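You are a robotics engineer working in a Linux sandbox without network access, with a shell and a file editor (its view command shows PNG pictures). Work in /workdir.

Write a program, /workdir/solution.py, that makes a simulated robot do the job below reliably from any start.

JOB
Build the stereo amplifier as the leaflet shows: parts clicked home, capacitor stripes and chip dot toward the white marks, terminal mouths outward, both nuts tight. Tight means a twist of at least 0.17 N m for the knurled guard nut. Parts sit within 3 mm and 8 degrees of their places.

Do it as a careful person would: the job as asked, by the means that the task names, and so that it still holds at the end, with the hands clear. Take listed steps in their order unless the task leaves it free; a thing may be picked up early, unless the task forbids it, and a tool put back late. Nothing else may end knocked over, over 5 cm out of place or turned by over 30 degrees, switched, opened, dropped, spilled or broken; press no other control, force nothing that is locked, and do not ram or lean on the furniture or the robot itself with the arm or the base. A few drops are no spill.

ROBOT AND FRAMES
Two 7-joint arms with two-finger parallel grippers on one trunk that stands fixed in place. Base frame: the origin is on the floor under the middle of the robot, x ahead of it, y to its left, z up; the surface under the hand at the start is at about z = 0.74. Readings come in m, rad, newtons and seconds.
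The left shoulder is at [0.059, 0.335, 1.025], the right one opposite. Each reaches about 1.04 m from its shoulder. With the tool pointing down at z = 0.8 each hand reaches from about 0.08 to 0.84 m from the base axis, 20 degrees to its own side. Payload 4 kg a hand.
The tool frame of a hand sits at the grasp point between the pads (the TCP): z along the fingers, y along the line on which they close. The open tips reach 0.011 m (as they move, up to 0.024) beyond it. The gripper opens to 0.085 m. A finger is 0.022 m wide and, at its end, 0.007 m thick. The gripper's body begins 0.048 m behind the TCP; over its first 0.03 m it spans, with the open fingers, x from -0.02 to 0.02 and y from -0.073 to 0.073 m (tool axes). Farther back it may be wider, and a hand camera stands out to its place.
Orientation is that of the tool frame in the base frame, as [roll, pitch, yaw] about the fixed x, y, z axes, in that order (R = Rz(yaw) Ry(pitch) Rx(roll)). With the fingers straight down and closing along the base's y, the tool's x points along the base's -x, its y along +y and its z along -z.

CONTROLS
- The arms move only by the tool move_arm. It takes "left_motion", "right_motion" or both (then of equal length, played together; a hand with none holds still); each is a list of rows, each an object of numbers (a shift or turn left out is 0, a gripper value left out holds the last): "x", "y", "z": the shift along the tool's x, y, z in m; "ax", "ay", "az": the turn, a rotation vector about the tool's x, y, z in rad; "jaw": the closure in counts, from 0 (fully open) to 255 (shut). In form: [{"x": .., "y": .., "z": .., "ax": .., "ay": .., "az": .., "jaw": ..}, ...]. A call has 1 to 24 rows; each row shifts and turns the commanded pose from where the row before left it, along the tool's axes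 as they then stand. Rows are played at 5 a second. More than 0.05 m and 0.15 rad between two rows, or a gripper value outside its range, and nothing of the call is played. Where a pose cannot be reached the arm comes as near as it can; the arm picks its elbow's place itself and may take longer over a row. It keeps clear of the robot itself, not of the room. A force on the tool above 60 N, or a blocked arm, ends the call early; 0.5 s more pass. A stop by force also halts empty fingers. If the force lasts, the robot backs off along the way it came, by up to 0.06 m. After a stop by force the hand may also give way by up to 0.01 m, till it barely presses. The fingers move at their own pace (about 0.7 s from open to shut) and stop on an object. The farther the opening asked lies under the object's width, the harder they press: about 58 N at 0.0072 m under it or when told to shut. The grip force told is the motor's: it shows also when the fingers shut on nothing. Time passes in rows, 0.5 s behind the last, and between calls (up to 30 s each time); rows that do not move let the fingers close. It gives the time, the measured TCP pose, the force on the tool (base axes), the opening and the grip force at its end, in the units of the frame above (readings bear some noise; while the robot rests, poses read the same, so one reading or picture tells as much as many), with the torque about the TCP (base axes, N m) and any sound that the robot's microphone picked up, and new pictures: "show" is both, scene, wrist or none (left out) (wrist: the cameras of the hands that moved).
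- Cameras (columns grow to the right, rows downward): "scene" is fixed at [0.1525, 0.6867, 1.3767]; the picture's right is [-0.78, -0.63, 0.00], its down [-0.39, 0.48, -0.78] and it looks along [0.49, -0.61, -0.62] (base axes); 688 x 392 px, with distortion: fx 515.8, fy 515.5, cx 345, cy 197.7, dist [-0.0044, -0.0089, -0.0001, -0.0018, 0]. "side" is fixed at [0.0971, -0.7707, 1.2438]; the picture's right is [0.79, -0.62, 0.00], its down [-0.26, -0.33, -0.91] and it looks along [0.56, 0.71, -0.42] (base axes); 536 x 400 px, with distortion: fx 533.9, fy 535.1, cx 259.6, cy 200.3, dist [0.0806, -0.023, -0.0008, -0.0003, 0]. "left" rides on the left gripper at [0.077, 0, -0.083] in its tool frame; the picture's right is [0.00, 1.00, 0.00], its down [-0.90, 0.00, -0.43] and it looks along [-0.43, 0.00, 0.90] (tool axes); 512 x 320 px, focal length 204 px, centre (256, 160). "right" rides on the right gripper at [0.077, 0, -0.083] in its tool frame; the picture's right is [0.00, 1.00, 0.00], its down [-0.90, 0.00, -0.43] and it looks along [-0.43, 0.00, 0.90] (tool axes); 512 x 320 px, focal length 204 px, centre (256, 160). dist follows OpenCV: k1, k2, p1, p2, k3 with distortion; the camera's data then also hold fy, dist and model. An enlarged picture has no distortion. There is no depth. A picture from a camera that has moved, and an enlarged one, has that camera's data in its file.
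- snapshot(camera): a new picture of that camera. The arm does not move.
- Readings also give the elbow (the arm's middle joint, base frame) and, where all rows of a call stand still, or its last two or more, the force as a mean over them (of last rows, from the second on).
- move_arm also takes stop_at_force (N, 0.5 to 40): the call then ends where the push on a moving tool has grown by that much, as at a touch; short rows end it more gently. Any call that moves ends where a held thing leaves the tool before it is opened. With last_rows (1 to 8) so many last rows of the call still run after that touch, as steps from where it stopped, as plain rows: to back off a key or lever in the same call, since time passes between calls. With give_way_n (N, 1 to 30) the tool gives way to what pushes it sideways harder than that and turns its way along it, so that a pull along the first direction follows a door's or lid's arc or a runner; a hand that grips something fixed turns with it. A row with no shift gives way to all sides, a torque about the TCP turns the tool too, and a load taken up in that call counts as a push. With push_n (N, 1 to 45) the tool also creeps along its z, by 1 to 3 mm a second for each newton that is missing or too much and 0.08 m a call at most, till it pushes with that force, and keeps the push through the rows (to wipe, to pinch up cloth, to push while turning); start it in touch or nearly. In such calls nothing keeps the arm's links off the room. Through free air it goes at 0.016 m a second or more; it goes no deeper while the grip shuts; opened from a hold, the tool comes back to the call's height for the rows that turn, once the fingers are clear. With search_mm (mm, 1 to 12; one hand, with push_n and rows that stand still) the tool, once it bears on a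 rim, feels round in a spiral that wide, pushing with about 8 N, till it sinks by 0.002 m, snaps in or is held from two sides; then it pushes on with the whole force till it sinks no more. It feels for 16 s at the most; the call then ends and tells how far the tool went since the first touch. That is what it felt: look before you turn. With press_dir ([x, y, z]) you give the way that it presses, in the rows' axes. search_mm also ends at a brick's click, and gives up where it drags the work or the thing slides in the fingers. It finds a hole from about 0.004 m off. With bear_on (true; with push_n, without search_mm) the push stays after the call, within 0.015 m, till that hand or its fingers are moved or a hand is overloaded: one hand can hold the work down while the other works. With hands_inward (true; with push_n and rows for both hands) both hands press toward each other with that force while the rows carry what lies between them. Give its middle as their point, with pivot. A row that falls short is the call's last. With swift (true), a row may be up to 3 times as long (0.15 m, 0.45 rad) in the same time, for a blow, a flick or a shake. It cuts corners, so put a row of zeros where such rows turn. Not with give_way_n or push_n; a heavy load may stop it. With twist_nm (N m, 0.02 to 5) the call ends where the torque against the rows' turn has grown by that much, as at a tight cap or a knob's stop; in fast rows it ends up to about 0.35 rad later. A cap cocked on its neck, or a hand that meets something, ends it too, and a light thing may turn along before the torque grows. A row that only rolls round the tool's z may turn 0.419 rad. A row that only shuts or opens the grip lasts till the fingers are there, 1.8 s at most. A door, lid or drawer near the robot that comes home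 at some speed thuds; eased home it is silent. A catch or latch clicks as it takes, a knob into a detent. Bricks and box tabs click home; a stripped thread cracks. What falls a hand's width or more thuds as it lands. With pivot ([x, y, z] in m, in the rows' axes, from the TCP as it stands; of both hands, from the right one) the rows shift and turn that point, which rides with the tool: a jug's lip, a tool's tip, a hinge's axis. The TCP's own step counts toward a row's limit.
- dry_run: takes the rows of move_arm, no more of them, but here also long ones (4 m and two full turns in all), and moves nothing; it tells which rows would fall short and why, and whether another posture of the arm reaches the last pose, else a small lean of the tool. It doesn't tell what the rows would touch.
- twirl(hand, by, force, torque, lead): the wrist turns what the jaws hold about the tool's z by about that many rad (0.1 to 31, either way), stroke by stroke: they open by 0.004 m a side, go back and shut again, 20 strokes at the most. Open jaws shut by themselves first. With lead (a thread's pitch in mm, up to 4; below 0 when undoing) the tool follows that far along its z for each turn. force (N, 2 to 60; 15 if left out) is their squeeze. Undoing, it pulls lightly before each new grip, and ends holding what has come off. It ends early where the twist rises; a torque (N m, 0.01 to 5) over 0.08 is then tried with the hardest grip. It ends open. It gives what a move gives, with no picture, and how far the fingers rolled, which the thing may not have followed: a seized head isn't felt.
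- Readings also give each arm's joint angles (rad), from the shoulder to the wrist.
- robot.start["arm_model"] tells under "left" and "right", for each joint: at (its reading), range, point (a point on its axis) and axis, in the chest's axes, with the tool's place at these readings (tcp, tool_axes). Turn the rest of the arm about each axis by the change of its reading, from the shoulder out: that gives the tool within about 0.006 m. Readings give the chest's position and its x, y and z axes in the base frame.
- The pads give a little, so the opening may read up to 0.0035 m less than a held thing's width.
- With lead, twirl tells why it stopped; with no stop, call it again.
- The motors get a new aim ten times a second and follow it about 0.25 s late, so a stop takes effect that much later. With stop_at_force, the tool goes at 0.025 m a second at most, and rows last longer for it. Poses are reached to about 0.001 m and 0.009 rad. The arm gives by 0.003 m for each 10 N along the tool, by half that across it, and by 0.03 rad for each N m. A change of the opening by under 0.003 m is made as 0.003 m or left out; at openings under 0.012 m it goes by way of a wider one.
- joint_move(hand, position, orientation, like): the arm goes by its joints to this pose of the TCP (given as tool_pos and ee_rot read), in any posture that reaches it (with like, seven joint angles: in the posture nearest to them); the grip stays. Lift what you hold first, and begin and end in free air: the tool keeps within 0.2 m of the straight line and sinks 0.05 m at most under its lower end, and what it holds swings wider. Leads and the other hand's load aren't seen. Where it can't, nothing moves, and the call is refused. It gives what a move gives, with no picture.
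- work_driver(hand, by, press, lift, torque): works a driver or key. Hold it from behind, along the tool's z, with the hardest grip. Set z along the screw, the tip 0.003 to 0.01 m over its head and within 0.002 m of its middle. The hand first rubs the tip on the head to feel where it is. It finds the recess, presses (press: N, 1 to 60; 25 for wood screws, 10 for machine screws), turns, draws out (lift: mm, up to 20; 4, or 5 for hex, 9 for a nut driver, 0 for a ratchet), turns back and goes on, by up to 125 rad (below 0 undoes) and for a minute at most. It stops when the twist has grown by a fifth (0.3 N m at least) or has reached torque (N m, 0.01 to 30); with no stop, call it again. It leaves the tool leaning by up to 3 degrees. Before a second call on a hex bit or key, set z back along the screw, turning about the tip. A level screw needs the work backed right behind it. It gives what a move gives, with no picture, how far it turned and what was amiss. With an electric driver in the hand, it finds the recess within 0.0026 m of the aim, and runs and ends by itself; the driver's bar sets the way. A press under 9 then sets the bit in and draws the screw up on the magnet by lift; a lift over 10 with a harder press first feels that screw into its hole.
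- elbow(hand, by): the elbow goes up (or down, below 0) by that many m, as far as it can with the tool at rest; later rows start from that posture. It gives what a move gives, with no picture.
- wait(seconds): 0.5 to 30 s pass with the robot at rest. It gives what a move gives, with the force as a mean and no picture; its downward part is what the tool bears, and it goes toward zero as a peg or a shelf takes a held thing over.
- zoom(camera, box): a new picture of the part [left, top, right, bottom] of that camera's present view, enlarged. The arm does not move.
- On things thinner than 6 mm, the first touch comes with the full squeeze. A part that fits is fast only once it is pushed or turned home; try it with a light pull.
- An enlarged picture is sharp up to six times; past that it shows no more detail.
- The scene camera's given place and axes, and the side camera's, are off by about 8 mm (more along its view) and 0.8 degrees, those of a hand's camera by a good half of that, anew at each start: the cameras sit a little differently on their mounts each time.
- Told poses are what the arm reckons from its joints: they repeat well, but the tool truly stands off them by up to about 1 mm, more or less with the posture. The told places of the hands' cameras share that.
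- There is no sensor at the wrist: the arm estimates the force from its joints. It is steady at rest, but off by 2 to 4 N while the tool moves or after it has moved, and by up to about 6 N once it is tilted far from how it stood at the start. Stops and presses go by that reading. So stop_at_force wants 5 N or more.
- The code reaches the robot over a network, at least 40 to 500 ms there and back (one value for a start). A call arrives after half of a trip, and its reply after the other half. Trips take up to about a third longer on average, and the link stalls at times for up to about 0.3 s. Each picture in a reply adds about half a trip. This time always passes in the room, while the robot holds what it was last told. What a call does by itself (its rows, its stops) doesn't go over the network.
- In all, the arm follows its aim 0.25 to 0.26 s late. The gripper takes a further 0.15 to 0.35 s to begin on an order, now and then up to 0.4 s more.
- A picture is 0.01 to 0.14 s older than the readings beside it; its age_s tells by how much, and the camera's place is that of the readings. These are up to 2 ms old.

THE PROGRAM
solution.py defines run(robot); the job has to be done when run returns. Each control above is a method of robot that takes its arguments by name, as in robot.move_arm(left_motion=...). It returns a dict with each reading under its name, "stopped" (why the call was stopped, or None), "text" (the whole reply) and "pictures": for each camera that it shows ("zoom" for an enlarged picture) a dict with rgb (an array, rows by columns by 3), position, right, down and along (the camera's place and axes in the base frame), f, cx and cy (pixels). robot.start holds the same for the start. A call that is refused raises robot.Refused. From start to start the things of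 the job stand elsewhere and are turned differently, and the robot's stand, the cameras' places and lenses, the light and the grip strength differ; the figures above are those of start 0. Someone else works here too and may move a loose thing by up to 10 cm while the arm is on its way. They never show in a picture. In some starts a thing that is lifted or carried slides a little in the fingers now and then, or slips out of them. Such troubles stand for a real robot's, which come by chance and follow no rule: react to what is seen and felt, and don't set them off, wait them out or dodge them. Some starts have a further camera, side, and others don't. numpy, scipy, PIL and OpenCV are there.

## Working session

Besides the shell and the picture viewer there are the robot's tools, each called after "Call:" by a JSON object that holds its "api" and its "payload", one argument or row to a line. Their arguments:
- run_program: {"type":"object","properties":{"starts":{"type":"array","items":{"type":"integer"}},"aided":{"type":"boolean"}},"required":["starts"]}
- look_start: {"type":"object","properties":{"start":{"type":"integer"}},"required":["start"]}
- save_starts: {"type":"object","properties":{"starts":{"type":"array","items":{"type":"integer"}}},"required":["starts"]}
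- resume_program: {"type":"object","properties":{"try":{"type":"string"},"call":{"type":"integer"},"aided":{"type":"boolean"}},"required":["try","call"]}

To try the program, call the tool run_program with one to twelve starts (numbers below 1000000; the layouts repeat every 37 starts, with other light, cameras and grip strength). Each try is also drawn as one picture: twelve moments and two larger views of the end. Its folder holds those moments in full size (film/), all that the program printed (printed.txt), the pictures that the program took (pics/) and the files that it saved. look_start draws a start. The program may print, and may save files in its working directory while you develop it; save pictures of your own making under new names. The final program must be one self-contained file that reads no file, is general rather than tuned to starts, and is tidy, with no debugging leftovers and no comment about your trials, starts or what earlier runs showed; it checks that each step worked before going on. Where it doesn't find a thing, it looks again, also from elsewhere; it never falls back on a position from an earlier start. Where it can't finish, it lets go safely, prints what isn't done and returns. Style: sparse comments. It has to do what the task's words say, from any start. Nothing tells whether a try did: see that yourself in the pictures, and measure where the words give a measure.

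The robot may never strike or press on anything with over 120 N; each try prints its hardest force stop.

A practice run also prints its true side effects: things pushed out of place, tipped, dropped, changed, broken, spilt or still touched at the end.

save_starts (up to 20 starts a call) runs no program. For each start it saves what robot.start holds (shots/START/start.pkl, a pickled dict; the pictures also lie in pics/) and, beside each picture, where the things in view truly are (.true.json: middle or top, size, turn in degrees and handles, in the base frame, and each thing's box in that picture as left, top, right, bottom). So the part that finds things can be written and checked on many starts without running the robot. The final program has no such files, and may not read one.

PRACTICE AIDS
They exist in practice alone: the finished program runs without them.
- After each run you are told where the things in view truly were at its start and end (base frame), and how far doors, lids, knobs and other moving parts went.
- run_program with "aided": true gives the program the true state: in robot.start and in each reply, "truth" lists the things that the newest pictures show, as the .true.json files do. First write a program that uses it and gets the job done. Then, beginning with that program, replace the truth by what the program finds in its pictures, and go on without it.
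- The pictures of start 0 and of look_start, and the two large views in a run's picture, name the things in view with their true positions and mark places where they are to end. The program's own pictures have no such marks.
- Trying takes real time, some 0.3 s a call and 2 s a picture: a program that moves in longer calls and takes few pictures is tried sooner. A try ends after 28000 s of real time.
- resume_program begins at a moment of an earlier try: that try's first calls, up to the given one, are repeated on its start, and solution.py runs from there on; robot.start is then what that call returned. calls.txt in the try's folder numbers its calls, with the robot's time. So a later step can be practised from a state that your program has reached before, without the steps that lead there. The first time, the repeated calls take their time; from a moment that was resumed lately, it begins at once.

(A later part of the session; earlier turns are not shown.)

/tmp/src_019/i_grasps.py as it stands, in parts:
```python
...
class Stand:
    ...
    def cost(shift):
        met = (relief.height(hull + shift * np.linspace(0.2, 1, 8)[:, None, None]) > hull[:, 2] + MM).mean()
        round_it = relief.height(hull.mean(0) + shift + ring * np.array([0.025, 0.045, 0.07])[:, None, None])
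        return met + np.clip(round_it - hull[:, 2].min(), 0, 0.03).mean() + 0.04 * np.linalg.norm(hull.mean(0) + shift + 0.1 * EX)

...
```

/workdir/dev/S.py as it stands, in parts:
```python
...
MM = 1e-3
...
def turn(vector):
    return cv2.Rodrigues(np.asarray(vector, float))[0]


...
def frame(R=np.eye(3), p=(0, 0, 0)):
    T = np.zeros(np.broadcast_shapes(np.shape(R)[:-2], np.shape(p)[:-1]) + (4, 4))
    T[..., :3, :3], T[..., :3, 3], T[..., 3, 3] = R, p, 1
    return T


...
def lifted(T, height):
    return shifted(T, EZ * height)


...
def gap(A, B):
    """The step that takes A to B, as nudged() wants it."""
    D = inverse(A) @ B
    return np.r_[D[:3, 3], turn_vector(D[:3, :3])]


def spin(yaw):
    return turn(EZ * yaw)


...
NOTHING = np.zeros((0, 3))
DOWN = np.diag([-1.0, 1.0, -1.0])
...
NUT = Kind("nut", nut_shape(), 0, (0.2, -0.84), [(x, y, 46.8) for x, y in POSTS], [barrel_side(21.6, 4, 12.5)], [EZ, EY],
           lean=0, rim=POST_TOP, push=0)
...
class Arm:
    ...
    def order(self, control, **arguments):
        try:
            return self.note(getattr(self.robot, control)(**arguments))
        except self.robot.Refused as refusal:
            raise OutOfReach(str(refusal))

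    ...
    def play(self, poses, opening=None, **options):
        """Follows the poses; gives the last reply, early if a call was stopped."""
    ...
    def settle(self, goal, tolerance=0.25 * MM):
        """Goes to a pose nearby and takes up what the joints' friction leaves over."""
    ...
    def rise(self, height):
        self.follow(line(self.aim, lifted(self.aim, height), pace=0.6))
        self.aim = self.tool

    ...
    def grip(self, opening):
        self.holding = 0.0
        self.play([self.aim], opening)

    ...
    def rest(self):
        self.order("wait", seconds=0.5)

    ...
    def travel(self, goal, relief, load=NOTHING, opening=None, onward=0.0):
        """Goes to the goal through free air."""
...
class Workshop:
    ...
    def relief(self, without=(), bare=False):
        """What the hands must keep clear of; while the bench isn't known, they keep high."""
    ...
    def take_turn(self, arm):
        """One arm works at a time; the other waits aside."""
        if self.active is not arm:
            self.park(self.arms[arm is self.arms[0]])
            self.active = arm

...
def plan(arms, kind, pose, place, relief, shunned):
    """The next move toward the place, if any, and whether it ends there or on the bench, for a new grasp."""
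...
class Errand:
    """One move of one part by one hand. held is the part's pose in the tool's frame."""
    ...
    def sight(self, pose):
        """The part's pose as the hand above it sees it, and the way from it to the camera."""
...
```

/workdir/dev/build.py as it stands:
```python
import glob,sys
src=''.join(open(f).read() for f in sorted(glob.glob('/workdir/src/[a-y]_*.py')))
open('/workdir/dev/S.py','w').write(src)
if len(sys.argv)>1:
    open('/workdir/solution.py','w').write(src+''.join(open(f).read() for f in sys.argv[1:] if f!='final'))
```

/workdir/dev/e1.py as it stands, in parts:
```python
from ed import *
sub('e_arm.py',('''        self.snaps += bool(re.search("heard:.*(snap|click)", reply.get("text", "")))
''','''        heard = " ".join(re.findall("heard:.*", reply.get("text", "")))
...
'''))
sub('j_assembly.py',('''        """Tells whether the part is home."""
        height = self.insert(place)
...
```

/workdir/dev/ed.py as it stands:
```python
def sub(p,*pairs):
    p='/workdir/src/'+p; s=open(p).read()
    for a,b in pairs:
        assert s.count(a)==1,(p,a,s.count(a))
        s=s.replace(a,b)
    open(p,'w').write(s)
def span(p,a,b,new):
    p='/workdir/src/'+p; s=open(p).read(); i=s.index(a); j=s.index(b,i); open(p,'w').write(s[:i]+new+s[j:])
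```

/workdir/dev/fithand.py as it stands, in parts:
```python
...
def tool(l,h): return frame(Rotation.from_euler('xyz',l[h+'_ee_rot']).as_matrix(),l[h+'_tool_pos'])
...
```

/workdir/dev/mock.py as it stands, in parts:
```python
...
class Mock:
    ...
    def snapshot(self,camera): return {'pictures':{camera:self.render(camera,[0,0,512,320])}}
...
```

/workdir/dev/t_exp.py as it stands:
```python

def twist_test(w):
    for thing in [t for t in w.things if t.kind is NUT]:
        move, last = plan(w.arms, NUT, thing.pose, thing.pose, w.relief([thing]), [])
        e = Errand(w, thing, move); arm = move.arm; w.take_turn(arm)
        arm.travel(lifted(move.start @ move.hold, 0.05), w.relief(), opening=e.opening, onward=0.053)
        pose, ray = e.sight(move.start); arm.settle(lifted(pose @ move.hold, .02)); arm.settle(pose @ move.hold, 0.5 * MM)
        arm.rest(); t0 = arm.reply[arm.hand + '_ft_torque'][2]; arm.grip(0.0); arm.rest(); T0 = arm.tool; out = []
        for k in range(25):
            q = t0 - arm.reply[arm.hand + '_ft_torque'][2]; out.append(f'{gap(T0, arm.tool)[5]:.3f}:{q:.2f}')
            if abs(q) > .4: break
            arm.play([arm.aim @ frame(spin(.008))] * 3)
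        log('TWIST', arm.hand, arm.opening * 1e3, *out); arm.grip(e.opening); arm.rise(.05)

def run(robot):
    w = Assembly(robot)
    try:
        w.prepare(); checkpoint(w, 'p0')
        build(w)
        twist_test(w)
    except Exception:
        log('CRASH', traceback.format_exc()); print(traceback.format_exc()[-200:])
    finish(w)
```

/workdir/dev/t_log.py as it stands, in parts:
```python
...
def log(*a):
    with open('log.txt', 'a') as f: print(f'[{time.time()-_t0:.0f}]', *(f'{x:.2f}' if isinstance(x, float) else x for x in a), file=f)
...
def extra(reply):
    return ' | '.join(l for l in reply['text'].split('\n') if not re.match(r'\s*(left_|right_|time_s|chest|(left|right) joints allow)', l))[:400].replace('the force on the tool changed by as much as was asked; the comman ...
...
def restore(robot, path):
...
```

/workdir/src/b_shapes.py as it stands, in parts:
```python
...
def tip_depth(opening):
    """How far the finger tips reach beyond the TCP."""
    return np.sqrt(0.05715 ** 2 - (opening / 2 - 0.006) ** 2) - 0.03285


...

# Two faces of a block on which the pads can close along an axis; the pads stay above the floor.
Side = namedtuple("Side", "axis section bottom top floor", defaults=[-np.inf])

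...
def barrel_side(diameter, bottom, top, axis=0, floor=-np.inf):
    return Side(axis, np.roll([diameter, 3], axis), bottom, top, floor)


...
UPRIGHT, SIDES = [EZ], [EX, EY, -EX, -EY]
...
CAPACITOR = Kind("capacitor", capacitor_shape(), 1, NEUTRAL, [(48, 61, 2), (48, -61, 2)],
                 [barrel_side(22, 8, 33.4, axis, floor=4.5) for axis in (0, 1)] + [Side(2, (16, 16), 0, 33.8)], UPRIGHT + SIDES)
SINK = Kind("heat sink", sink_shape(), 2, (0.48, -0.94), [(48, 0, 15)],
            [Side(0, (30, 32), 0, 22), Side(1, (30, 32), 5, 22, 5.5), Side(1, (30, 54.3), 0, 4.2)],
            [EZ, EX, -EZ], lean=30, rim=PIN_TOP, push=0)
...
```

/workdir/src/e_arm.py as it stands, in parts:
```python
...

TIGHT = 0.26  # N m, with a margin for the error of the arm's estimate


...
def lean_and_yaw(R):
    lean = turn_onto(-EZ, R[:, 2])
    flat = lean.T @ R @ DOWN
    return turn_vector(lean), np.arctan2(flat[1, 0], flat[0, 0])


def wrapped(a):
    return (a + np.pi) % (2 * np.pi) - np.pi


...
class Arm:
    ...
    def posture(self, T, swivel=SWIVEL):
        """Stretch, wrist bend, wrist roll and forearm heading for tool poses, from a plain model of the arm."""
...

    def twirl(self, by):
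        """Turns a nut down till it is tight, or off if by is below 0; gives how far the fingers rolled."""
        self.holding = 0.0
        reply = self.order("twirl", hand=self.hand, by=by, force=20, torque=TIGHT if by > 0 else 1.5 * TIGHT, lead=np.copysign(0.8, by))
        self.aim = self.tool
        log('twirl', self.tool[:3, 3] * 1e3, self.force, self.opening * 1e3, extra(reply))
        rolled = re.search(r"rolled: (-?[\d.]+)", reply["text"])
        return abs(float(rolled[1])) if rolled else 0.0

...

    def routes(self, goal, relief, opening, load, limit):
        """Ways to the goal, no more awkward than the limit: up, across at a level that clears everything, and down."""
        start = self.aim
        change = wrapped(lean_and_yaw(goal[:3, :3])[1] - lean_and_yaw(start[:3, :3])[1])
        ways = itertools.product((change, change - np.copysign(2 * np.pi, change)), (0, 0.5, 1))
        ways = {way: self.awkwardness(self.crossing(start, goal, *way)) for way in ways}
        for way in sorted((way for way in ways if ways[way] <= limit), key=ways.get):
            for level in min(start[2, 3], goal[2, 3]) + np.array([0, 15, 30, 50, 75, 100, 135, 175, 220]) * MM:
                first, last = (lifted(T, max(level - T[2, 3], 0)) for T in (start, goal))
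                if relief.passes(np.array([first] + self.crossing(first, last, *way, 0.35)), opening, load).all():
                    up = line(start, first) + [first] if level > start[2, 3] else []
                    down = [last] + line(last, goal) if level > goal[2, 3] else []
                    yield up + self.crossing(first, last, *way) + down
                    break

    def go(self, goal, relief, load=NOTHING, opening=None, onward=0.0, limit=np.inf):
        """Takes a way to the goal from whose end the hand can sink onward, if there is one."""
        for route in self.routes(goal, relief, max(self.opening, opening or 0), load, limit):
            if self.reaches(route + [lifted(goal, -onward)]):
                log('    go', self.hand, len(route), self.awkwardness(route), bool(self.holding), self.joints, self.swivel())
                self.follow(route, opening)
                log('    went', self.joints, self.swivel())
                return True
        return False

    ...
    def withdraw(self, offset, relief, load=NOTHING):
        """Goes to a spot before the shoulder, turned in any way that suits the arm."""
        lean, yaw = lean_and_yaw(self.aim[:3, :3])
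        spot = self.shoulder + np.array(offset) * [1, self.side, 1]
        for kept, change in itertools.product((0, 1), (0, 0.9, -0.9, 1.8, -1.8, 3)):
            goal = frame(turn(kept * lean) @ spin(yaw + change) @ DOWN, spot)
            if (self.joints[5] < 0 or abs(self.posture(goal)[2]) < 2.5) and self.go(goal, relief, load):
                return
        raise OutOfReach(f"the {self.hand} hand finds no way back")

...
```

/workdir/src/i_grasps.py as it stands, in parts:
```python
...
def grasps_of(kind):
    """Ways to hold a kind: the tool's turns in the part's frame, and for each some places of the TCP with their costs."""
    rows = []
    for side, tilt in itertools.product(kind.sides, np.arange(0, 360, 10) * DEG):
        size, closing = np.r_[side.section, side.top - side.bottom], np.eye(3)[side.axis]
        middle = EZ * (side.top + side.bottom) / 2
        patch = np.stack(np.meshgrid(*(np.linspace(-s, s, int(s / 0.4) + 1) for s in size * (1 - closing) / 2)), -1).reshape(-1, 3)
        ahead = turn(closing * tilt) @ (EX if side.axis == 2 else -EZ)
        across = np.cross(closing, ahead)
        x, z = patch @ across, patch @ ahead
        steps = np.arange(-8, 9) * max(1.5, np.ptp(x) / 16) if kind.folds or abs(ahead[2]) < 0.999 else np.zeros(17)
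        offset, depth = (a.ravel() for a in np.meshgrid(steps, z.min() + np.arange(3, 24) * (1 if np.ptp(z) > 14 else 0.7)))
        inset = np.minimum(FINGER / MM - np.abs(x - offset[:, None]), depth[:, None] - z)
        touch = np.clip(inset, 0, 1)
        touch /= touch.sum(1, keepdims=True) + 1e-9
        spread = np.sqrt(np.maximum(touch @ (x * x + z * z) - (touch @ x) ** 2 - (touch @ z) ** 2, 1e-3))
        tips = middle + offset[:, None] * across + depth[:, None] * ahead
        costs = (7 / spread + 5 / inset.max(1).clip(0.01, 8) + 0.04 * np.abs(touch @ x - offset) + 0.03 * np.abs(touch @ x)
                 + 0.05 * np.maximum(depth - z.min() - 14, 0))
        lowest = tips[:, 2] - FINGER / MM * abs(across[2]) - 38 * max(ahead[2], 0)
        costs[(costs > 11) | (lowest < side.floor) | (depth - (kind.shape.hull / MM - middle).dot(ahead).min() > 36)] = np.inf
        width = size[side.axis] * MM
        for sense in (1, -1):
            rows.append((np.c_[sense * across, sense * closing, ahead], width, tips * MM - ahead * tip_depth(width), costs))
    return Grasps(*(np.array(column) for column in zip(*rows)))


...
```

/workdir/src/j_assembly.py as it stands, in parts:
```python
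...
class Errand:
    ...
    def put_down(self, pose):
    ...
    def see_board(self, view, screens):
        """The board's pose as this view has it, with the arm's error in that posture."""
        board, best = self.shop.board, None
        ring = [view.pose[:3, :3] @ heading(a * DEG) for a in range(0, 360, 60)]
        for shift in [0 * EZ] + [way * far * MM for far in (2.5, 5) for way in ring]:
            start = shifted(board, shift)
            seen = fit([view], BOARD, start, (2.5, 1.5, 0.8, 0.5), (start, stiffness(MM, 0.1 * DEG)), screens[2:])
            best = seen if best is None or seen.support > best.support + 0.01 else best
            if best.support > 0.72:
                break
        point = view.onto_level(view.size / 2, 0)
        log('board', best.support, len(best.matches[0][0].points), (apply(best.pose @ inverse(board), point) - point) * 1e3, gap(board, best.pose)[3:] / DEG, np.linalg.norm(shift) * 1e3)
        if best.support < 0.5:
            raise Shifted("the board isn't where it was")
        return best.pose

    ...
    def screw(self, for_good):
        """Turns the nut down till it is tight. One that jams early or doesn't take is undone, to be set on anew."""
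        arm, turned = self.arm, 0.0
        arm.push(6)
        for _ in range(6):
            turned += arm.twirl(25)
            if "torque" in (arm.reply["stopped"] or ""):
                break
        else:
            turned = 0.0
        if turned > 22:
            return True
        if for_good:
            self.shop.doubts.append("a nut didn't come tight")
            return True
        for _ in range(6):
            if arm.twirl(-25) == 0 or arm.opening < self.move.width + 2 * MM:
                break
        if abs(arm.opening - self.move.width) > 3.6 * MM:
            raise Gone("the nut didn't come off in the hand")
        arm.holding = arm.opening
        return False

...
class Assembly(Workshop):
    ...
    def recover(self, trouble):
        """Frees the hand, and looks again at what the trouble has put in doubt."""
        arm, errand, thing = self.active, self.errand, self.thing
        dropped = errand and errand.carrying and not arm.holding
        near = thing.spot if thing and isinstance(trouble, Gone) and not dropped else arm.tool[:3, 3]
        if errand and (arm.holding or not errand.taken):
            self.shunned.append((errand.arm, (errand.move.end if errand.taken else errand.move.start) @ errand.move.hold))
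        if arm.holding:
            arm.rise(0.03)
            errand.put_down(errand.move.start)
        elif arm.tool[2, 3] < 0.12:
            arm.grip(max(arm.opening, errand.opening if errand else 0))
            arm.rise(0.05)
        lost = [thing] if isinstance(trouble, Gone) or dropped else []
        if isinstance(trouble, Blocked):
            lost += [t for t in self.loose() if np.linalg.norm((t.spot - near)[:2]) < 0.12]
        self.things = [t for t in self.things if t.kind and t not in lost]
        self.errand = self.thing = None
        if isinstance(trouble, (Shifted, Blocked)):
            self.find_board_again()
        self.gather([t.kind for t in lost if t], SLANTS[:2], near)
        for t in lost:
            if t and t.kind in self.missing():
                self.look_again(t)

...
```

Call:
{"api": "resume_program", "payload": {
  "try": "023_start68",
  "call": 1133,
  "aided": true
}}

```text
start 68: the program ran to its end; ended at 2317 s after 197 calls; force stops 0; side effects: none; picture: runs/025_start68/film.png
truly, at the start (base frame, m): amplifier chassis middle [0.571, 0.05, 0.787], turned -90.0 degrees; spacer sleeve middle [0.726, -0.235, 0.769], turned 37.0 degrees; spacer sleeve middle [0.504, -0.352, 0.761], turned 82.0 degrees; heat sink middle [0.591, 0.303, 0.759], turned 169.0 degrees; guard plate middle [0.706, 0.05, 0.762], turned -90.0 degrees; amplifier chip middle [0.704, 0.221, 0.754], turned 126.0 degrees; relay middle [0.692, 0.43, 0.751], turned -103.0 degrees; blade fuse middle [0.792, 0.305, 0.743], turned 17.0 degrees; smoothing capacitor middle [0.514, 0.487, 0.751], turned -94.0 degrees; output choke middle [0.652, 0.276, 0.755], turned 5.0 degrees; terminal block middle [0.737, -0.112, 0.755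], turned -114.0 degrees; small tone knob middle [0.722, -0.314, 0.756], turned 29.0 degrees; knurled guard nut middle [0.707, -0.404, 0.746], turned 49.0 degrees; smoothing capacitor middle [0.776, 0.405, 0.751], turned -159.0 degrees; output choke middle [0.707, 0.337, 0.755], turned 26.0 degrees; terminal block middle [0.444, 0.107, 0.747], turned 135.0 degrees
truly, at the end (base frame, m): amplifier chassis middle [0.571, 0.05, 0.787], turned -90.0 degrees; spacer sleeve middle [0.619, 0.101, 0.789], turned 116.0 degrees; heat sink middle [0.619, 0.004, 0.794], turned -90.0 degrees; guard plate middle [0.618, 0.003, 0.812], turned -90.0 degrees; relay middle [0.571, 0.005, 0.778], turned 90.0 degrees; blade fuse middle [0.571, 0.089, 0.778], turned 90.0 degrees; smoothing capacitor middle [0.619, -0.057, 0.787], turned -90.0 degrees; output choke middle [0.571, 0.047, 0.777], turned -180.0 degrees; terminal block middle [0.571, -0.085, 0.779], turned -91.0 degrees; small tone knob middle [0.521, 0.029, 0.783], turned 20.0 degrees; knurled guard nut middle [0.619, -0.093, 0.821], turned 134.0 degrees; smoothing capacitor middle [0.619, 0.065, 0.787], turned -90.0 degrees; output choke middle [0.571, -0.037, 0.777], turned -180.0 degrees; terminal block middle [0.521, -0.085, 0.779], turned -90.0 degrees; small tone knob middle [0.521, 0.079, 0.783], turned -63.0 degrees; knurled guard nut middle [0.619, 0.101, 0.821], turned 50.0 degrees
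```

```bash
cd /workdir; grep "start\|TW\|gripped\|open" runs/025_start68/log.txt | cut -c1-260
```

```text
[10] start [([0.571, 0.05], -90.0), ([0.619, -0.093], -170.0), ([0.619, 0.101], 51.0)]
[47] TWIRL 0.60 60 0.50 [([0.571, 0.05], -90.0), ([0.619, -0.093], 170.0), ([0.619, 0.101], 51.0)] [ 47.4 -98.2  73.2] fingers rolled: 0.314 | strokes: 2 | stopped: the twist at the wrist rose to the torque asked for
[86] TWIRL -2.00 60 1.00 [([0.571, 0.05], -90.0), ([0.619, -0.093], -75.0)] [ 50.1 -97.4  73.2] fingers rolled: -2.007 | strokes: 2
[124] TWIRL 25 20 0.26 [([0.571, 0.05], -90.0), ([0.619, -0.093], -172.0), ([0.619, 0.101], 51.0)] [ 48.5 -96.9  73. ] fingers rolled: 1.257 | strokes: 3 | stopped: the twist at the wrist rose to the torque asked for
[160] TWIRL 0.60 60 0.50 [([0.571, 0.05], -90.0), ([0.619, -0.093], 170.0), ([0.619, 0.101], 51.0)] [ 48.5 -96.9  72.7] fingers rolled: 0.244 | strokes: 2 | stopped: the twist at the wrist rose to the torque asked for
[198] TWIRL -2.50 60 1.00 [([0.571, 0.05], -90.0), ([0.619, -0.093], -47.0), ([0.619, 0.101], 51.0)] [ 48.4 -97.3  72.8] fingers rolled: -2.496 | strokes: 2
[249] TWIRL 25 20 0.26 [([0.571, 0.05], -90.0), ([0.619, -0.093], -170.0), ([0.619, 0.101], 51.0)] [ 48.8 -97.5  72.2] fingers rolled: 2.374 | strokes: 3 | stopped: the twist at the wrist rose to the torque asked for
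[296] TWIRL 0.60 60 0.50 [([0.571, 0.05], -90.0), ([0.619, -0.093], 157.0), ([0.619, 0.101], 51.0)] [ 48.4 -97.3  72. ] fingers rolled: 0.593 | strokes: 2
[365] TWIRL -3.00 60 1.00 [([0.571, 0.05], -90.0), ([0.619, -0.093], -34.0), ([0.619, 0.101], 51.0)] [ 49.1 -97.3  72.3] fingers rolled: -3.002 | strokes: 3
[414] TWIRL 25 20 0.26 [([0.571, 0.05], -90.0), ([0.619, -0.093], -167.0), ([0.619, 0.101], 52.0)] [ 48.2 -97.1  72.3] fingers rolled: 2.321 | strokes: 3 | stopped: the twist at the wrist rose to the torque asked for
[452] TWIRL 0.60 60 0.50 [([0.571, 0.05], -90.0), ([0.619, -0.093], 167.0)] [ 47.8 -97.   72.4] fingers rolled: 0.157 | strokes: 2 | stopped: the twist at the wrist rose to the torque asked for
[493] TWIRL -3.50 60 1.00 [([0.571, 0.05], -90.0), ([0.619, -0.093], 6.0)] [ 49.  -96.6  72.4] fingers rolled: -3.491 | strokes: 2
[595] TWIRL 25 20 0.26 [([0.571, 0.05], -90.0), ([0.619, -0.093], 169.0), ([0.619, 0.101], 52.0)] [ 48.5 -96.7  71.9] fingers rolled: 3.107 | strokes: 4 | stopped: the twist at the wrist rose to the torque asked for
[625] TWIRL -1.50 60 1.00 [([0.571, 0.05], -90.0), ([0.619, -0.093], -106.0), ([0.619, 0.101], 52.0)] [ 48.3 -96.9  72.1] fingers rolled: -1.501 | strokes: 2
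[656] TW 0.06 [([0.571, 0.05], -90.0), ([0.619, -0.093], -83.0)] 
[674] TW -0.02 [([0.571, 0.05], -90.0), ([0.619, -0.093], -89.0)] 
[690] TW -0.01 [([0.571, 0.05], -90.0), ([0.619, -0.093], -94.0)] 
[706] TW -0.03 [([0.571, 0.05], -90.0), ([0.619, -0.093], -100.0)] 
[723] TW -0.10 [([0.571, 0.05], -90.0), ([0.619, -0.093], -106.0), ([0.619, 0.101], 52.0)] 
[740] TW -0.08 [([0.571, 0.05], -90.0), ([0.619, -0.093], -112.0), ([0.619, 0.101], 52.0)] 
[755] TW -0.01 [([0.571, 0.05], -90.0), ([0.619, -0.093], -117.0), ([0.619, 0.101], 52.0)] 
[770] TW 0.02 [([0.571, 0.05], -90.0), ([0.619, -0.093], -123.0), ([0.619, 0.101], 52.0)] 
[784] TW 0.12 [([0.571, 0.05], -90.0), ([0.619, -0.093], -129.0), ([0.619, 0.101], 52.0)] 
[799] TW 0.08 [([0.571, 0.05], -90.0), ([0.619, -0.093], -135.0), ([0.619, 0.101], 52.0)] 
[816] TW -0.04 [([0.571, 0.05], -90.0), ([0.619, -0.093], -140.0), ([0.619, 0.101], 52.0)] 
[835] TW -0.03 [([0.571, 0.05], -90.0), ([0.619, -0.093], -146.0), ([0.619, 0.101], 52.0)] 
[867] TW 0.04 [([0.571, 0.05], -90.0), ([0.619, -0.093], -152.0), ([0.619, 0.101], 52.0)] 
[901] TW 0.02 [([0.571, 0.05], -90.0), ([0.619, -0.093], -157.0), ([0.619, 0.101], 52.0)] 
[937] TW 0.01 [([0.571, 0.05], -90.0), ([0.619, -0.093], -163.0), ([0.619, 0.101], 51.0)] 
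[972] TW 0.11 [([0.571, 0.05], -90.0), ([0.619, -0.093], -167.0), ([0.619, 0.101], 50.0)] 
[1006] TW -0.04 [([0.571, 0.05], -90.0), ([0.619, -0.093], -173.0), ([0.619, 0.101], 51.0)] 
[1045] TW -0.01 [([0.571, 0.05], -90.0), ([0.619, -0.093], -178.0), ([0.619, 0.101], 51.0)] 
[1079] TW 0.08 [([0.571, 0.05], -90.0), ([0.619, -0.093], 176.0), ([0.619, 0.101], 51.0)] 
[1112] TW 0.03 [([0.571, 0.05], -90.0), ([0.619, -0.093], 171.0), ([0.619, 0.101], 51.0)] 
[1143] TW -0.03 [([0.571, 0.05], -90.0), ([0.619, -0.093], 165.0), ([0.619, 0.101], 51.0)] 
[1174] TW -0.08 [([0.571, 0.05], -90.0), ([0.619, -0.093], 159.0), ([0.619, 0.101], 51.0)] 
[1201] TW -0.06 [([0.571, 0.05], -90.0), ([0.619, -0.093], 154.0), ([0.619, 0.101], 51.0)] 
[1222] TW 0.04 [([0.571, 0.05], -90.0), ([0.619, -0.093], 151.0), ([0.619, 0.101], 49.0)] 
[1245] TW -0.04 [([0.571, 0.05], -90.0), ([0.619, -0.093], 151.0), ([0.619, 0.101], 50.0)] 
[1267] TW -0.10 [([0.571, 0.05], -90.0), ([0.619, -0.093], 152.0), ([0.619, 0.101], 50.0)] 
[1293] TW 0.07 [([0.571, 0.05], -90.0), ([0.619, -0.093], 148.0), ([0.619, 0.101], 50.0)] 
[1313] TW 0.03 [([0.571, 0.05], -90.0), ([0.619, -0.093], 143.0), ([0.619, 0.101], 50.0)] 
[1332] TW 0.10 [([0.571, 0.05], -90.0), ([0.619, -0.093], 139.0), ([0.619, 0.101], 50.0)] 
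[1353] TW 0.06 [([0.571, 0.05], -90.0), ([0.619, -0.093], 134.0), ([0.619, 0.101], 50.0)] 
[1356] open 0.05 [([0.571, 0.05], -90.0), ([0.619, -0.093], 134.0), ([0.619, 0.101], 50.0)]
```

```bash
cd /workdir; grep -c HEARD runs/025_start68/log.txt; grep -i "crack" runs/025_start68/*.txt | head -3; cat > dev/t_res.py <<'EOF'

def run(robot):
    w = restore(robot, '/workdir/runs/023_start68/p18.ck')
    def tr(arm):
        T = robot.snapshot(camera=arm.hand)['truth']; T = T['things'] if isinstance(T, dict) else T
        return [t['yaw'] for t in T if 'nut' in t['name'] or 'chassis' in t['name'] or 'plate' in t['name']]
    thing = [t for t in w.things if t.kind is NUT and t.spot[1] < 0][0]
    move, last = plan(w.arms, NUT, thing.pose, thing.pose, w.relief([thing]), [])
    e = Errand(w, thing, move); arm = move.arm; w.take_turn(arm)
    arm.travel(lifted(move.start @ move.hold, 0.05), w.relief(), opening=e.opening, onward=0.053)
    pose, ray = e.sight(move.start); arm.settle(lifted(pose @ move.hold, .02)); arm.settle(pose @ move.hold, 0.5 * MM)
    def tw(by, force, torque):
        r = arm.order("twirl", hand=arm.hand, by=by, force=force, torque=torque, lead=float(np.copysign(0.8, by))); arm.aim = arm.tool
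        log('TWIRL', by, force, torque, tr(arm), arm.tool[:3, 3] * 1e3, extra(r))
    def show(tag):
        r = arm.reply; log(tag, f'lag {gap(arm.tool, arm.aim)[5]:.3f}', r[arm.hand + '_ft_torque'], arm.force, arm.opening * 1e3, r[arm.hand + '_grasp_force'], arm.joints[6], tr(arm), extra(r)[:80])
    log('start', tr(arm)); tw(-1.0, 60, 1.0)
    arm.grip(0.0); arm.rest(); show('grip')
    for sign, n in ((1, 17), (-1, 12), (1, 12)):
        for k in range(n):
            arm.play([arm.aim @ frame(spin(sign * .02 * j)) for j in range(1, 6)]); show('TW')
    arm.play([arm.aim @ frame(spin(-.1 * j)) for j in range(1, 12)]); show('back')
    for q in (.1, .2, .3, .4, .5):
        arm.play([arm.aim @ frame(spin(.06 * j)) for j in range(1, 24)], twist_nm=q); show(f'twist{q}')
        arm.play([arm.aim @ frame(spin(-.1 * j)) for j in range(1, 9)]); show('back')
    arm.grip(e.opening); arm.rise(.05)
EOF
cd dev; python3 build.py t_log.py t_res.py
```

```text
0
```

Call:
{"api": "resume_program", "payload": {
  "try": "023_start68",
  "call": 1133,
  "aided": true
}}

```text
start 68: the program ran to its end; ended at 2077 s after 126 calls; force stops 0; side effects: none; picture: runs/026_start68/film.png
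truly, at the start (base frame, m): amplifier chassis middle [0.571, 0.05, 0.787], turned -90.0 degrees; spacer sleeve middle [0.726, -0.235, 0.769], turned 37.0 degrees; spacer sleeve middle [0.504, -0.352, 0.761], turned 82.0 degrees; heat sink middle [0.591, 0.303, 0.759], turned 169.0 degrees; guard plate middle [0.706, 0.05, 0.762], turned -90.0 degrees; amplifier chip middle [0.704, 0.221, 0.754], turned 126.0 degrees; relay middle [0.692, 0.43, 0.751], turned -103.0 degrees; blade fuse middle [0.792, 0.305, 0.743], turned 17.0 degrees; smoothing capacitor middle [0.514, 0.487, 0.751], turned -94.0 degrees; output choke middle [0.652, 0.276, 0.755], turned 5.0 degrees; terminal block middle [0.737, -0.112, 0.755], turned -114.0 degrees; small tone knob middle [0.722, -0.314, 0.756], turned 29.0 degrees; knurled guard nut middle [0.707, -0.404, 0.746], turned 49.0 degrees; smoothing capacitor middle [0.776, 0.405, 0.751], turned -159.0 degrees; output choke middle [0.707, 0.337, 0.755], turned 26.0 degrees; terminal block middle [0.444, 0.107, 0.747], turned 135.0 degrees
truly, at the end (base frame, m): amplifier chassis middle [0.571, 0.05, 0.787], turned -90.0 degrees; spacer sleeve middle [0.619, 0.101, 0.789], turned 116.0 degrees; heat sink middle [0.62, 0.004, 0.794], turned -90.0 degrees; guard plate middle [0.619, 0.003, 0.812], turned -90.0 degrees; relay middle [0.571, 0.005, 0.778], turned 90.0 degrees; blade fuse middle [0.571, 0.088, 0.778], turned 90.0 degrees; output choke middle [0.571, 0.047, 0.777], turned -180.0 degrees; terminal block middle [0.571, -0.085, 0.779], turned -90.0 degrees; small tone knob middle [0.521, 0.029, 0.783], turned 20.0 degrees; knurled guard nut middle [0.619, -0.093, 0.821], turned -127.0 degrees; output choke middle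 [0.571, -0.037, 0.777], turned -180.0 degrees; terminal block middle [0.521, -0.085, 0.779], turned -90.0 degrees; small tone knob middle [0.521, 0.079, 0.783], turned -63.0 degrees; knurled guard nut middle [0.619, 0.101, 0.821], turned 51.0 degrees; large level knob middle [0.521, -0.027, 0.783], turned 150.0 degrees; wide project board middle [0.611, 0.05, 0.75], turned -90.0 degrees
```

```bash
cd /workdir; grep "start\|TW\|grip \|back\|twist\|HEARD" runs/026_start68/log.txt | cut -c1-200 | sed 's/-90.0, //g'
```

```text
[11] start [-170.0, 51.0]
[29] TWIRL -1.00 60 1.00 [-112.0, 51.0] [ 49.1 -97.8  74.3] fingers rolled: -0.995 | strokes: 1
[35] grip lag 0.000 [0.05, -0.13, -0.11] [ 0.3  1.6 -0.9] 21.60 56.90 1.93 [-112.0, 51.0] 
[41] TW lag 0.003 [0.08, -0.38, 0.08] [-1.8  0.6 -0.8] 21.60 56.70 1.84 [-117.0, 51.0] 
[46] TW lag 0.001 [0.07, -0.22, 0.02] [-1.1  0.2 -1.5] 21.60 56.70 1.75 [-123.0, 51.0] 
[52] TW lag 0.004 [-0.13, -0.13, 0.13] [-1.3  1.5 -1.7] 21.60 56.70 1.67 [-128.0, 51.0] 
[58] TW lag 0.001 [-0.27, -0.26, 0.07] [-2.4  1.4  0.6] 21.60 56.90 1.58 [-134.0, 51.0] 
[64] TW lag -0.001 [-0.17, 0.13, 0.08] [-1.7  1.5 -0.6] 21.60 56.60 1.49 [-139.0, 51.0] 
[70] TW lag -0.002 [-0.01, -0.13, -0.11] [-2.2  0.6 -1. ] 21.30 57.00 1.40 [-145.0, 51.0] 
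[76] TW lag -0.002 [-0.14, -0.41, -0.06] [-2.9  1.4 -1.5] 20.40 56.50 1.31 [-143.0, 51.0] 
[83] TW lag 0.003 [-0.1, -0.19, -0.06] [-2.1  0.9 -0.6] 20.40 56.50 1.23 [-148.0, 51.0] 
[90] TW lag 0.002 [0.1, -0.13, 0.05] [-1.8 -0.7  0.6] 20.40 56.80 1.14 [-153.0, 51.0] 
[98] TW lag 0.000 [-0.08, -0.15, 0.19] [-4.9  0.5  0.3] 20.40 56.70 1.05 [-159.0, 51.0] 
[103] TW lag 0.006 [-0.03, 0.04, 0.14] [-3.7  1.4 -1.1] 20.40 56.90 0.97 [-164.0, 51.0] 
[108] TW lag 0.005 [0.06, -0.13, 0.18] [-5.9 -0.4 -1.8] 20.40 56.30 0.88 [-169.0, 51.0] 
[113] TW lag 0.010 [-0.08, -0.1, 0.23] [-5.3 -0.3 -1.4] 20.40 56.60 0.80 [-174.0, 51.0] 
[119] TW lag 0.011 [-0.09, 0.29, 0.31] [-4.2  0.8 -1.3] 20.40 55.70 0.71 [-179.0, 51.0] 
[124] TW lag 0.008 [-0.32, -0.12, 0.54] [-5.7  1.2  0.2] 20.40 56.50 0.62 [176.0, 51.0] 
[129] TW lag 0.015 [-0.02, -0.14, 0.57] [-4.2  1.3 -1.4] 20.40 56.90 0.54 [171.0, 51.0] 
[133] TW lag 0.014 [-0.28, -0.13, 0.37] [-3.1  1.4 -0.3] 20.70 57.10 0.45 [166.0, 51.0] 
[138] TW lag -0.013 [0.1, -0.16, -0.52] [-4.3  0.9 -0.3] 20.40 56.50 0.51 [166.0, 51.0] 
[144] TW lag -0.018 [-0.09, -0.25, -0.43] [-4.7  2.  -1.5] 20.40 56.80 0.59 [171.0, 51.0] 
[150] TW lag -0.015 [0.11, 0.24, -0.33] [-3.8  1.9  0. ] 20.40 56.90 0.68 [176.0, 51.0] 
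[155] TW lag -0.018 [-0.06, -0.03, -0.2] [-5.7  1.8  0.1] 20.40 57.20 0.77 [-178.0, 51.0] 
[159] TW lag -0.013 [-0.01, -0.28, -0.26] [-5.7  0.8  0.4] 20.40 56.50 0.86 [-172.0, 51.0] 
[164] TW lag -0.010 [0.16, -0.47, -0.35] [-5.4  0.1 -0.1] 20.40 56.80 0.95 [-166.0, 51.0] 
[169] TW lag -0.008 [-0.29, -0.31, -0.23] [-5.9  2.1  0.6] 20.40 56.70 1.04 [-160.0, 51.0] 
[173] TW lag -0.007 [-0.26, -0.23, -0.19] [-6.   2.1 -0.5] 20.40 56.50 1.13 [-154.0, 51.0] 
[178] TW lag -0.008 [-0.28, 0.05, -0.26] [-2.6  3.1 -1.6] 20.40 56.50 1.22 [-148.0, 51.0] 
[183] TW lag -0.003 [-0.07, -0.44, -0.11] [-3.8  0.3 -0.6] 20.40 56.90 1.30 [-142.0, 51.0] 
[187] TW lag 0.002 [-0.23, -0.1, -0.05] [ 0.6  2.9 -1.3] 20.40 56.70 1.40 [-136.0, 51.0] 
[192] TW lag 0.001 [-0.22, -0.13, -0.12] [-0.4  4.1 -1. ] 20.40 56.70 1.48 [-130.0, 51.0] 
[197] TW lag 0.002 [-0.21, -0.14, -0.09] [-1.2  2.6 -1.1] 20.40 56.70 1.40 [-136.0, 51.0] 
[202] TW lag 0.001 [-0.07, 0.24, -0.07] [ 0.2  0.5 -0.3] 20.40 56.50 1.31 [-142.0, 51.0] 
[208] TW lag 0.003 [-0.1, -0.04, -0.01] [-3.   1.8 -1.6] 20.40 56.40 1.22 [-147.0, 51.0] 
[214] TW lag 0.005 [-0.23, 0.4, 0.02] [-3.1  1.6 -0.8] 20.40 56.70 1.14 [-152.0, 51.0] 
[220] TW lag 0.007 [-0.21, 0.22, -0.02] [-3.9  2.2 -0.3] 20.40 56.80 1.05 [-158.0, 51.0] 
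[226] TW lag 0.005 [-0.25, -0.16, 0.05] [-4.8  1.4  0.8] 20.40 56.90 0.96 [-163.0, 51.0] 
[232] TW lag 0.007 [-0.12, -0.03, 0.09] [-4.4  1.2 -0.5] 20.40 56.60 0.87 [-169.0, 51.0] 
[237] TW lag 0.007 [-0.12, -0.29, 0.19] [-6.3  1.6  0.3] 20.40 56.70 0.79 [-174.0, 51.0] 
[243] TW lag 0.011 [-0.19, -0.03, 0.38] [-5.7  1.1  0.5] 20.40 56.50 0.70 [-179.0, 51.0] 
[248] TW lag 0.012 [-0.03, -0.23, 0.33] [-5.1  0.5  0.7] 20.40 57.10 0.62 [176.0, 51.0] 
[255] TW lag 0.012 [-0.26, -0.05, 0.49] [-5.   2.  -0.8] 20.40 56.80 0.53 [171.0, 51.0] 
[260] TW lag 0.018 [-0.1, 0.03, 0.71] [-4.7  1.5 -0.6] 20.70 56.90 0.45 [166.0, 51.0] 
[271] back lag -0.002 [0.04, -0.15, -0.13] [-3.   3.2 -0.8] 20.40 56.40 1.38 [-136.0, 51.0] 
[275] twist0.1 lag 0.000 [0.0, -0.33, -0.07] [-3.9  1.4 -0.6] 20.40 56.90 1.31 [-141.0, 51.0] stopped in row 3 (right hand): the torque grew by the amount asked; the commande
[282] back lag -0.004 [-0.21, -0.17, -0.07] [-1.7  2.1 -1.3] 20.40 56.50 2.01 [-95.0, 51.0] 
[289] twist0.2 lag 0.000 [-0.21, -0.21, 0.1] [-2.2  0.9  0.1] 20.40 56.80 1.69 [-116.0, 51.0] stopped in row 7 (right hand): the torque grew by the amount asked; the commande
[296] back lag 0.005 [-0.21, -0.21, 0.04] [-1.9  1.4 -0.9] 20.40 56.20 2.40 [-70.0] 
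[314] twist0.3 lag 0.006 [-0.07, -0.22, 0.0] [-0.5  1.8 -0.9] 20.40 57.20 1.18 [-149.0, 51.0] 
[322] back lag 0.006 [-0.18, -0.16, -0.09] [-0.3  1.8 -0.8] 20.40 56.90 1.88 [-103.0, 51.0] 
[342] twist0.4 lag 0.000 [-0.04, -0.11, -0.12] [-1.1  1.8 -0.9] 20.40 56.00 0.88 [-168.0, 51.0] stopped in row 20 (right hand): the torque grew by the amount asked; the command
[352] back lag 0.006 [-0.28, -0.2, -0.13] [-1.7  1.4 -1.7] 20.40 56.60 1.58 [-122.0, 51.0] 
[370] twist0.5 lag 0.000 [-0.19, 0.14, -0.24] [-1.   0.6 -0.9] 20.40 56.50 0.80 [-173.0, 51.0] stopped in row 16 (right hand): the torque grew by the amount asked; the command
[378] back lag 0.011 [-0.13, -0.06, -0.07] [-1.8  1.  -0.8] 20.40 56.50 1.51 [-127.0, 51.0] 
```

```bash
cd /workdir
cd dev; python3 - <<'EOF'
from ed import *
sub('e_arm.py',
('''TIGHT = 0.26  # N m, with a margin for the error of the arm's estimate
''','''SNUG, TIGHT = 0.26, 0.45  # N m, with a margin for the error of the arm's estimate
'''),
('''    def twirl(self, by):
        """Turns a nut down till it is tight, or off if by is below 0; gives how far the fingers rolled."""
        self.holding = 0.0
        reply = self.order("twirl", hand=self.hand, by=by, force=20, torque=TIGHT if by > 0 else 1.5 * TIGHT, lead=np.copysign(0.8, by))
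''','''    def twirl(self, by, torque, force=20):
        """Turns a nut down, or off if by is below 0, till it takes the torque; gives how far the fingers rolled."""
        self.holding = 0.0
        reply = self.order("twirl", hand=self.hand, by=by, force=force, torque=torque, lead=np.copysign(0.8, by))
'''),
('''    def routes(self, goal, relief, opening, load, limit):
        """Ways to the goal, no more awkward than the limit: up, across at a level that clears everything, and down."""
        start = self.aim
        change = wrapped(lean_and_yaw(goal[:3, :3])[1] - lean_and_yaw(start[:3, :3])[1])
        ways = itertools.product((change, change - np.copysign(2 * np.pi, change)), (0, 0.5, 1))
''','''    def routes(self, goal, relief, opening, load, limit, long_way):
        """Ways to the goal, no more awkward than the limit: up, across at a level that clears everything, and down."""
        start = self.aim
        change = wrapped(lean_and_yaw(goal[:3, :3])[1] - lean_and_yaw(start[:3, :3])[1])
        changes = [change] + [change - np.copysign(2 * np.pi, change)] * int(long_way and self.joints[5] > 0.3)
        ways = itertools.product(changes, (0, 0.5, 1))
'''),
('''    def go(self, goal, relief, load=NOTHING, opening=None, onward=0.0, limit=np.inf):''','''    def go(self, goal, relief, load=NOTHING, opening=None, onward=0.0, limit=np.inf, long_way=True):'''),
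('''max(self.opening, opening or 0), load, limit):''','''max(self.opening, opening or 0), load, limit, long_way):'''),
('''        for kept, change in itertools.product((0, 1), (0, 0.9, -0.9, 1.8, -1.8, 3)):
            goal = frame(turn(kept * lean) @ spin(yaw + change) @ DOWN, spot)
            if (self.joints[5] < 0 or abs(self.posture(goal)[2]) < 2.5) and self.go(goal, relief, load):
                return
''','''        limits = (3, np.inf) if self.joints[5] > 0.3 else (np.inf,)
        for limit, kept, change in itertools.product(limits, (0, 1), (0, 0.9, -0.9, 1.8, -1.8, 2.7, -2.7)):
            goal = frame(turn(kept * lean) @ spin(yaw + change) @ DOWN, spot)
            easy = self.joints[5] < 0 or abs(self.posture(goal)[2]) < 2.5
            if easy and self.go(goal, relief, load, limit=limit, long_way=False):
                return
'''))
sub('j_assembly.py',
('turned += arm.twirl(25)','turned += arm.twirl(25, SNUG)'),
('''        if turned > 22:
            return True
''','''        if turned > 22:
            arm.twirl(0.35, TIGHT, 60)
            return True
'''),
('arm.twirl(-25) == 0','arm.twirl(-25, TIGHT) == 0'),
('if best.support < 0.5:\n            raise Shifted','if best.support < 0.44:\n            raise Shifted'),
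('''        if arm.holding:
            arm.rise(0.03)
            errand.put_down(errand.move.start)
        elif arm.tool[2, 3] < 0.12:
            arm.grip(max(arm.opening, errand.opening if errand else 0))
            arm.rise(0.05)
''','''        if arm.tool[2, 3] < 0.12:
            if not arm.holding:
                arm.grip(max(arm.opening, errand.opening if errand else 0))
            with contextlib.suppress(OutOfReach):
                arm.rise(0.04)
        if arm.holding:
            errand.put_down(errand.move.start)
'''))
sub('b_shapes.py',
('''# Two faces of a block on which the pads can close along an axis; the pads stay above the floor.
Side = namedtuple("Side", "axis section bottom top floor", defaults=[-np.inf])''','''# Two faces of a block on which the pads can close along an axis; the pads stay above the floor. Poor holds have a cost.
Side = namedtuple("Side", "axis section bottom top floor cost", defaults=[-np.inf, 0])'''),
('Side(1, (30, 54.3), 0, 4.2)]','Side(1, (30, 54.3), 0, 4.2, cost=4)]'),
('''[barrel_side(22, 8, 33.4, axis, floor=4.5) for axis in (0, 1)] + [Side(2, (16, 16), 0, 33.8)], UPRIGHT + SIDES)''',
'''[barrel_side(22, 8, 33.4, axis, floor=4.5) for axis in (0, 1)]
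                 + [Side(2, (16, 16), 0, 33.8), Side(0, (23, 23), 0, 3.4, cost=6)], UPRIGHT + SIDES)'''))
sub('i_grasps.py',('ahead * tip_depth(width), costs))','ahead * tip_depth(width), costs + side.cost))'))
EOF
python3 build.py; timeout 500 python3 allposes.py heat capa; sed -n 122,136p ../src/j_assembly.py; cd ..; for f in runs/0{18,19,20,21,22,23}_start*/log.txt; do grep "twirl" $f | awk '{for(i=1;i<=NF;i++) if($i=="rolled:") s+=$(i+1); if($0~/stopped/){printf "%.1f ", s; s=0}}'; done; echo
```

```text
capacitor up[-0.7 -0.7 -0.2] [-150. -200.  -28.] R27>-20 w34(2.5) R60>-30 w22(4.4) [4s]
capacitor up[-0.7  0.7 -0.2] [-150. -200.  -28.] L27>-20 w34(2.5) L60>-30 w22(4.4) [4s]
capacitor up[ 0.7  0.7 -0.2] [-150. -200.  -28.] L-36>10 w34(2.8) L60>-30 w22(4.4) [3s]
capacitor up[ 0.7 -0.7 -0.2] [-150. -200.  -28.] L-18>30 w34(2.6) R60>-30 w22(4.4) [4s]
capacitor up[0. 0. 1.] [-150. -200.  -28.] R0>0 w22(2.1) [0s]
capacitor up[-0. -1. -0.] [-150. -200.  -28.] R-40>50 w22(4.8) [0s]
capacitor up[-1.  0. -0.] [-150. -200.  -28.] L40>-50 w22(5.1) [0s]
capacitor up[-0.  1. -0.] [-150. -200.  -28.] R60>-30 w22(6.9) [0s]
capacitor up[ 1. -0. -0.] [-150. -200.  -28.] L-30>60 w22(3.2) R0>0 w22(2.1) [3s]
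capacitor up[ 0. -0. -1.] [-150. -200.  -28.] R50>-40 w23(9.6) R60>-30 w22(4.2) [7s]
heat sink up[0. 0. 1.] [-150. -200.  -28.] L0>0 w30(1.6) [0s]
heat sink up[-1. -0. -0.] [-150. -200.  -28.] L-30>60 w32(3.5) L0>0 w30(1.6) [3s]
heat sink up[-0.   0.9 -0.5] [-150. -200.  -28.] R-38>20 w30(2.3) L60>-30 w54(7.5) L60>-30 w32(3.8) [14s]
heat sink up[-0. -0. -1.] [-150. -200.  -28.] R-30>60 w54(7.2) R60>-30 w32(5.2) [6s]
        self.carrying = False
        self.arm.rise(0.05)

    def put_down(self, pose):
        arm = self.arm
        self.carry(pose, 0.03)
        self.see_hold(arm.photo(self.middle(), self.window))
        goal = pose @ inverse(self.held)
        arm.follow(line(arm.aim, lifted(goal, 0.025)))
        height = arm.feel_down(goal[2, 3] - 4 * MM) - 4 * MM
        log('put', (arm.tool[:3, 3] - goal[:3, 3]) * 1e3, arm.force)
        if height > 6 * MM and pose is not self.move.start:
            raise Blocked(f"something lies where the {self.kind.name} was to be put down")
        self.let_go(arm.tool @ self.held)

37.8 37.9 38.0 38.0 37.8 38.0 37.9 37.4 39.3 37.8 38.1 37.5 37.8 38.1 37.5 38.2 37.8 37.4 37.4 38.1 38.9 37.6 37.8 37.8 38.0 38.0 37.5 37.9 41.9 42.6 37.6 37.9 37.7 37.8 41.9 38.6 39.5 37.9 37.4 37.5 38.3 38.0 38.3 37.9 37.9 38.0 37.6 38.7 37.7 37.6 38.0 37.8 37.6 37.8 37.7 38.2 38.0 38.3 38.0 38.0 38.3 37.9 37.8 38.1 37.8 61.8 40.5 37.7 37.7 37.8 37.7 38.2 37.8 38.8 37.8 37.6 37.7 37.6 39.8 37.9 37.8 38.0 38.5 37.6 38.5 38.5 37.4 37.6 38.1 37.6 37.8 38.2 39.2 38.0 37.6 37.7 37.9 37.8 40.0 37.9 38.6 37.9 38.1 38.6 37.5 38.0 39.3 38.0 37.6 37.5 38.8 38.1 38.1 37.8 37.8 37.7 37.5 38.2 38.0 37.9 38.0 38.0 37.7 37.5 38.1 37.8 38.1 37.8 38.0 37.8 38.7 38.2 
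```

```bash
cd /workdir/dev; python3 - <<'EOF'
from ed import *
sub('j_assembly.py',('if turned > 22:','if turned > 32:'))
s=open('t_exp.py').read(); i=s.index('def twist_test'); j=s.index('def run(robot)')
open('t_exp.py','w').write((s[:i]+s[j:]).replace('        twist_test(w)\n',''))
EOF
cat t_exp.py; python3 build.py t_log.py t_exp.py; python3 lint.py | head
```

```text
def run(robot):
    w = Assembly(robot)
    try:
        w.prepare(); checkpoint(w, 'p0')
        build(w)
    except Exception:
        log('CRASH', traceback.format_exc()); print(traceback.format_exc()[-200:])
    finish(w)
unused globals ['_calls', 'restore', 'run']
unused methods []
unused attrs []
long lines [946, 1588, 1613, 1665, 1738, 1781, 1837, 2003, 2038, 2065, 2104, 2194, 2300, 2400, 2401, 2406, 2408, 2411, 2416, 2417] lines 2439
```

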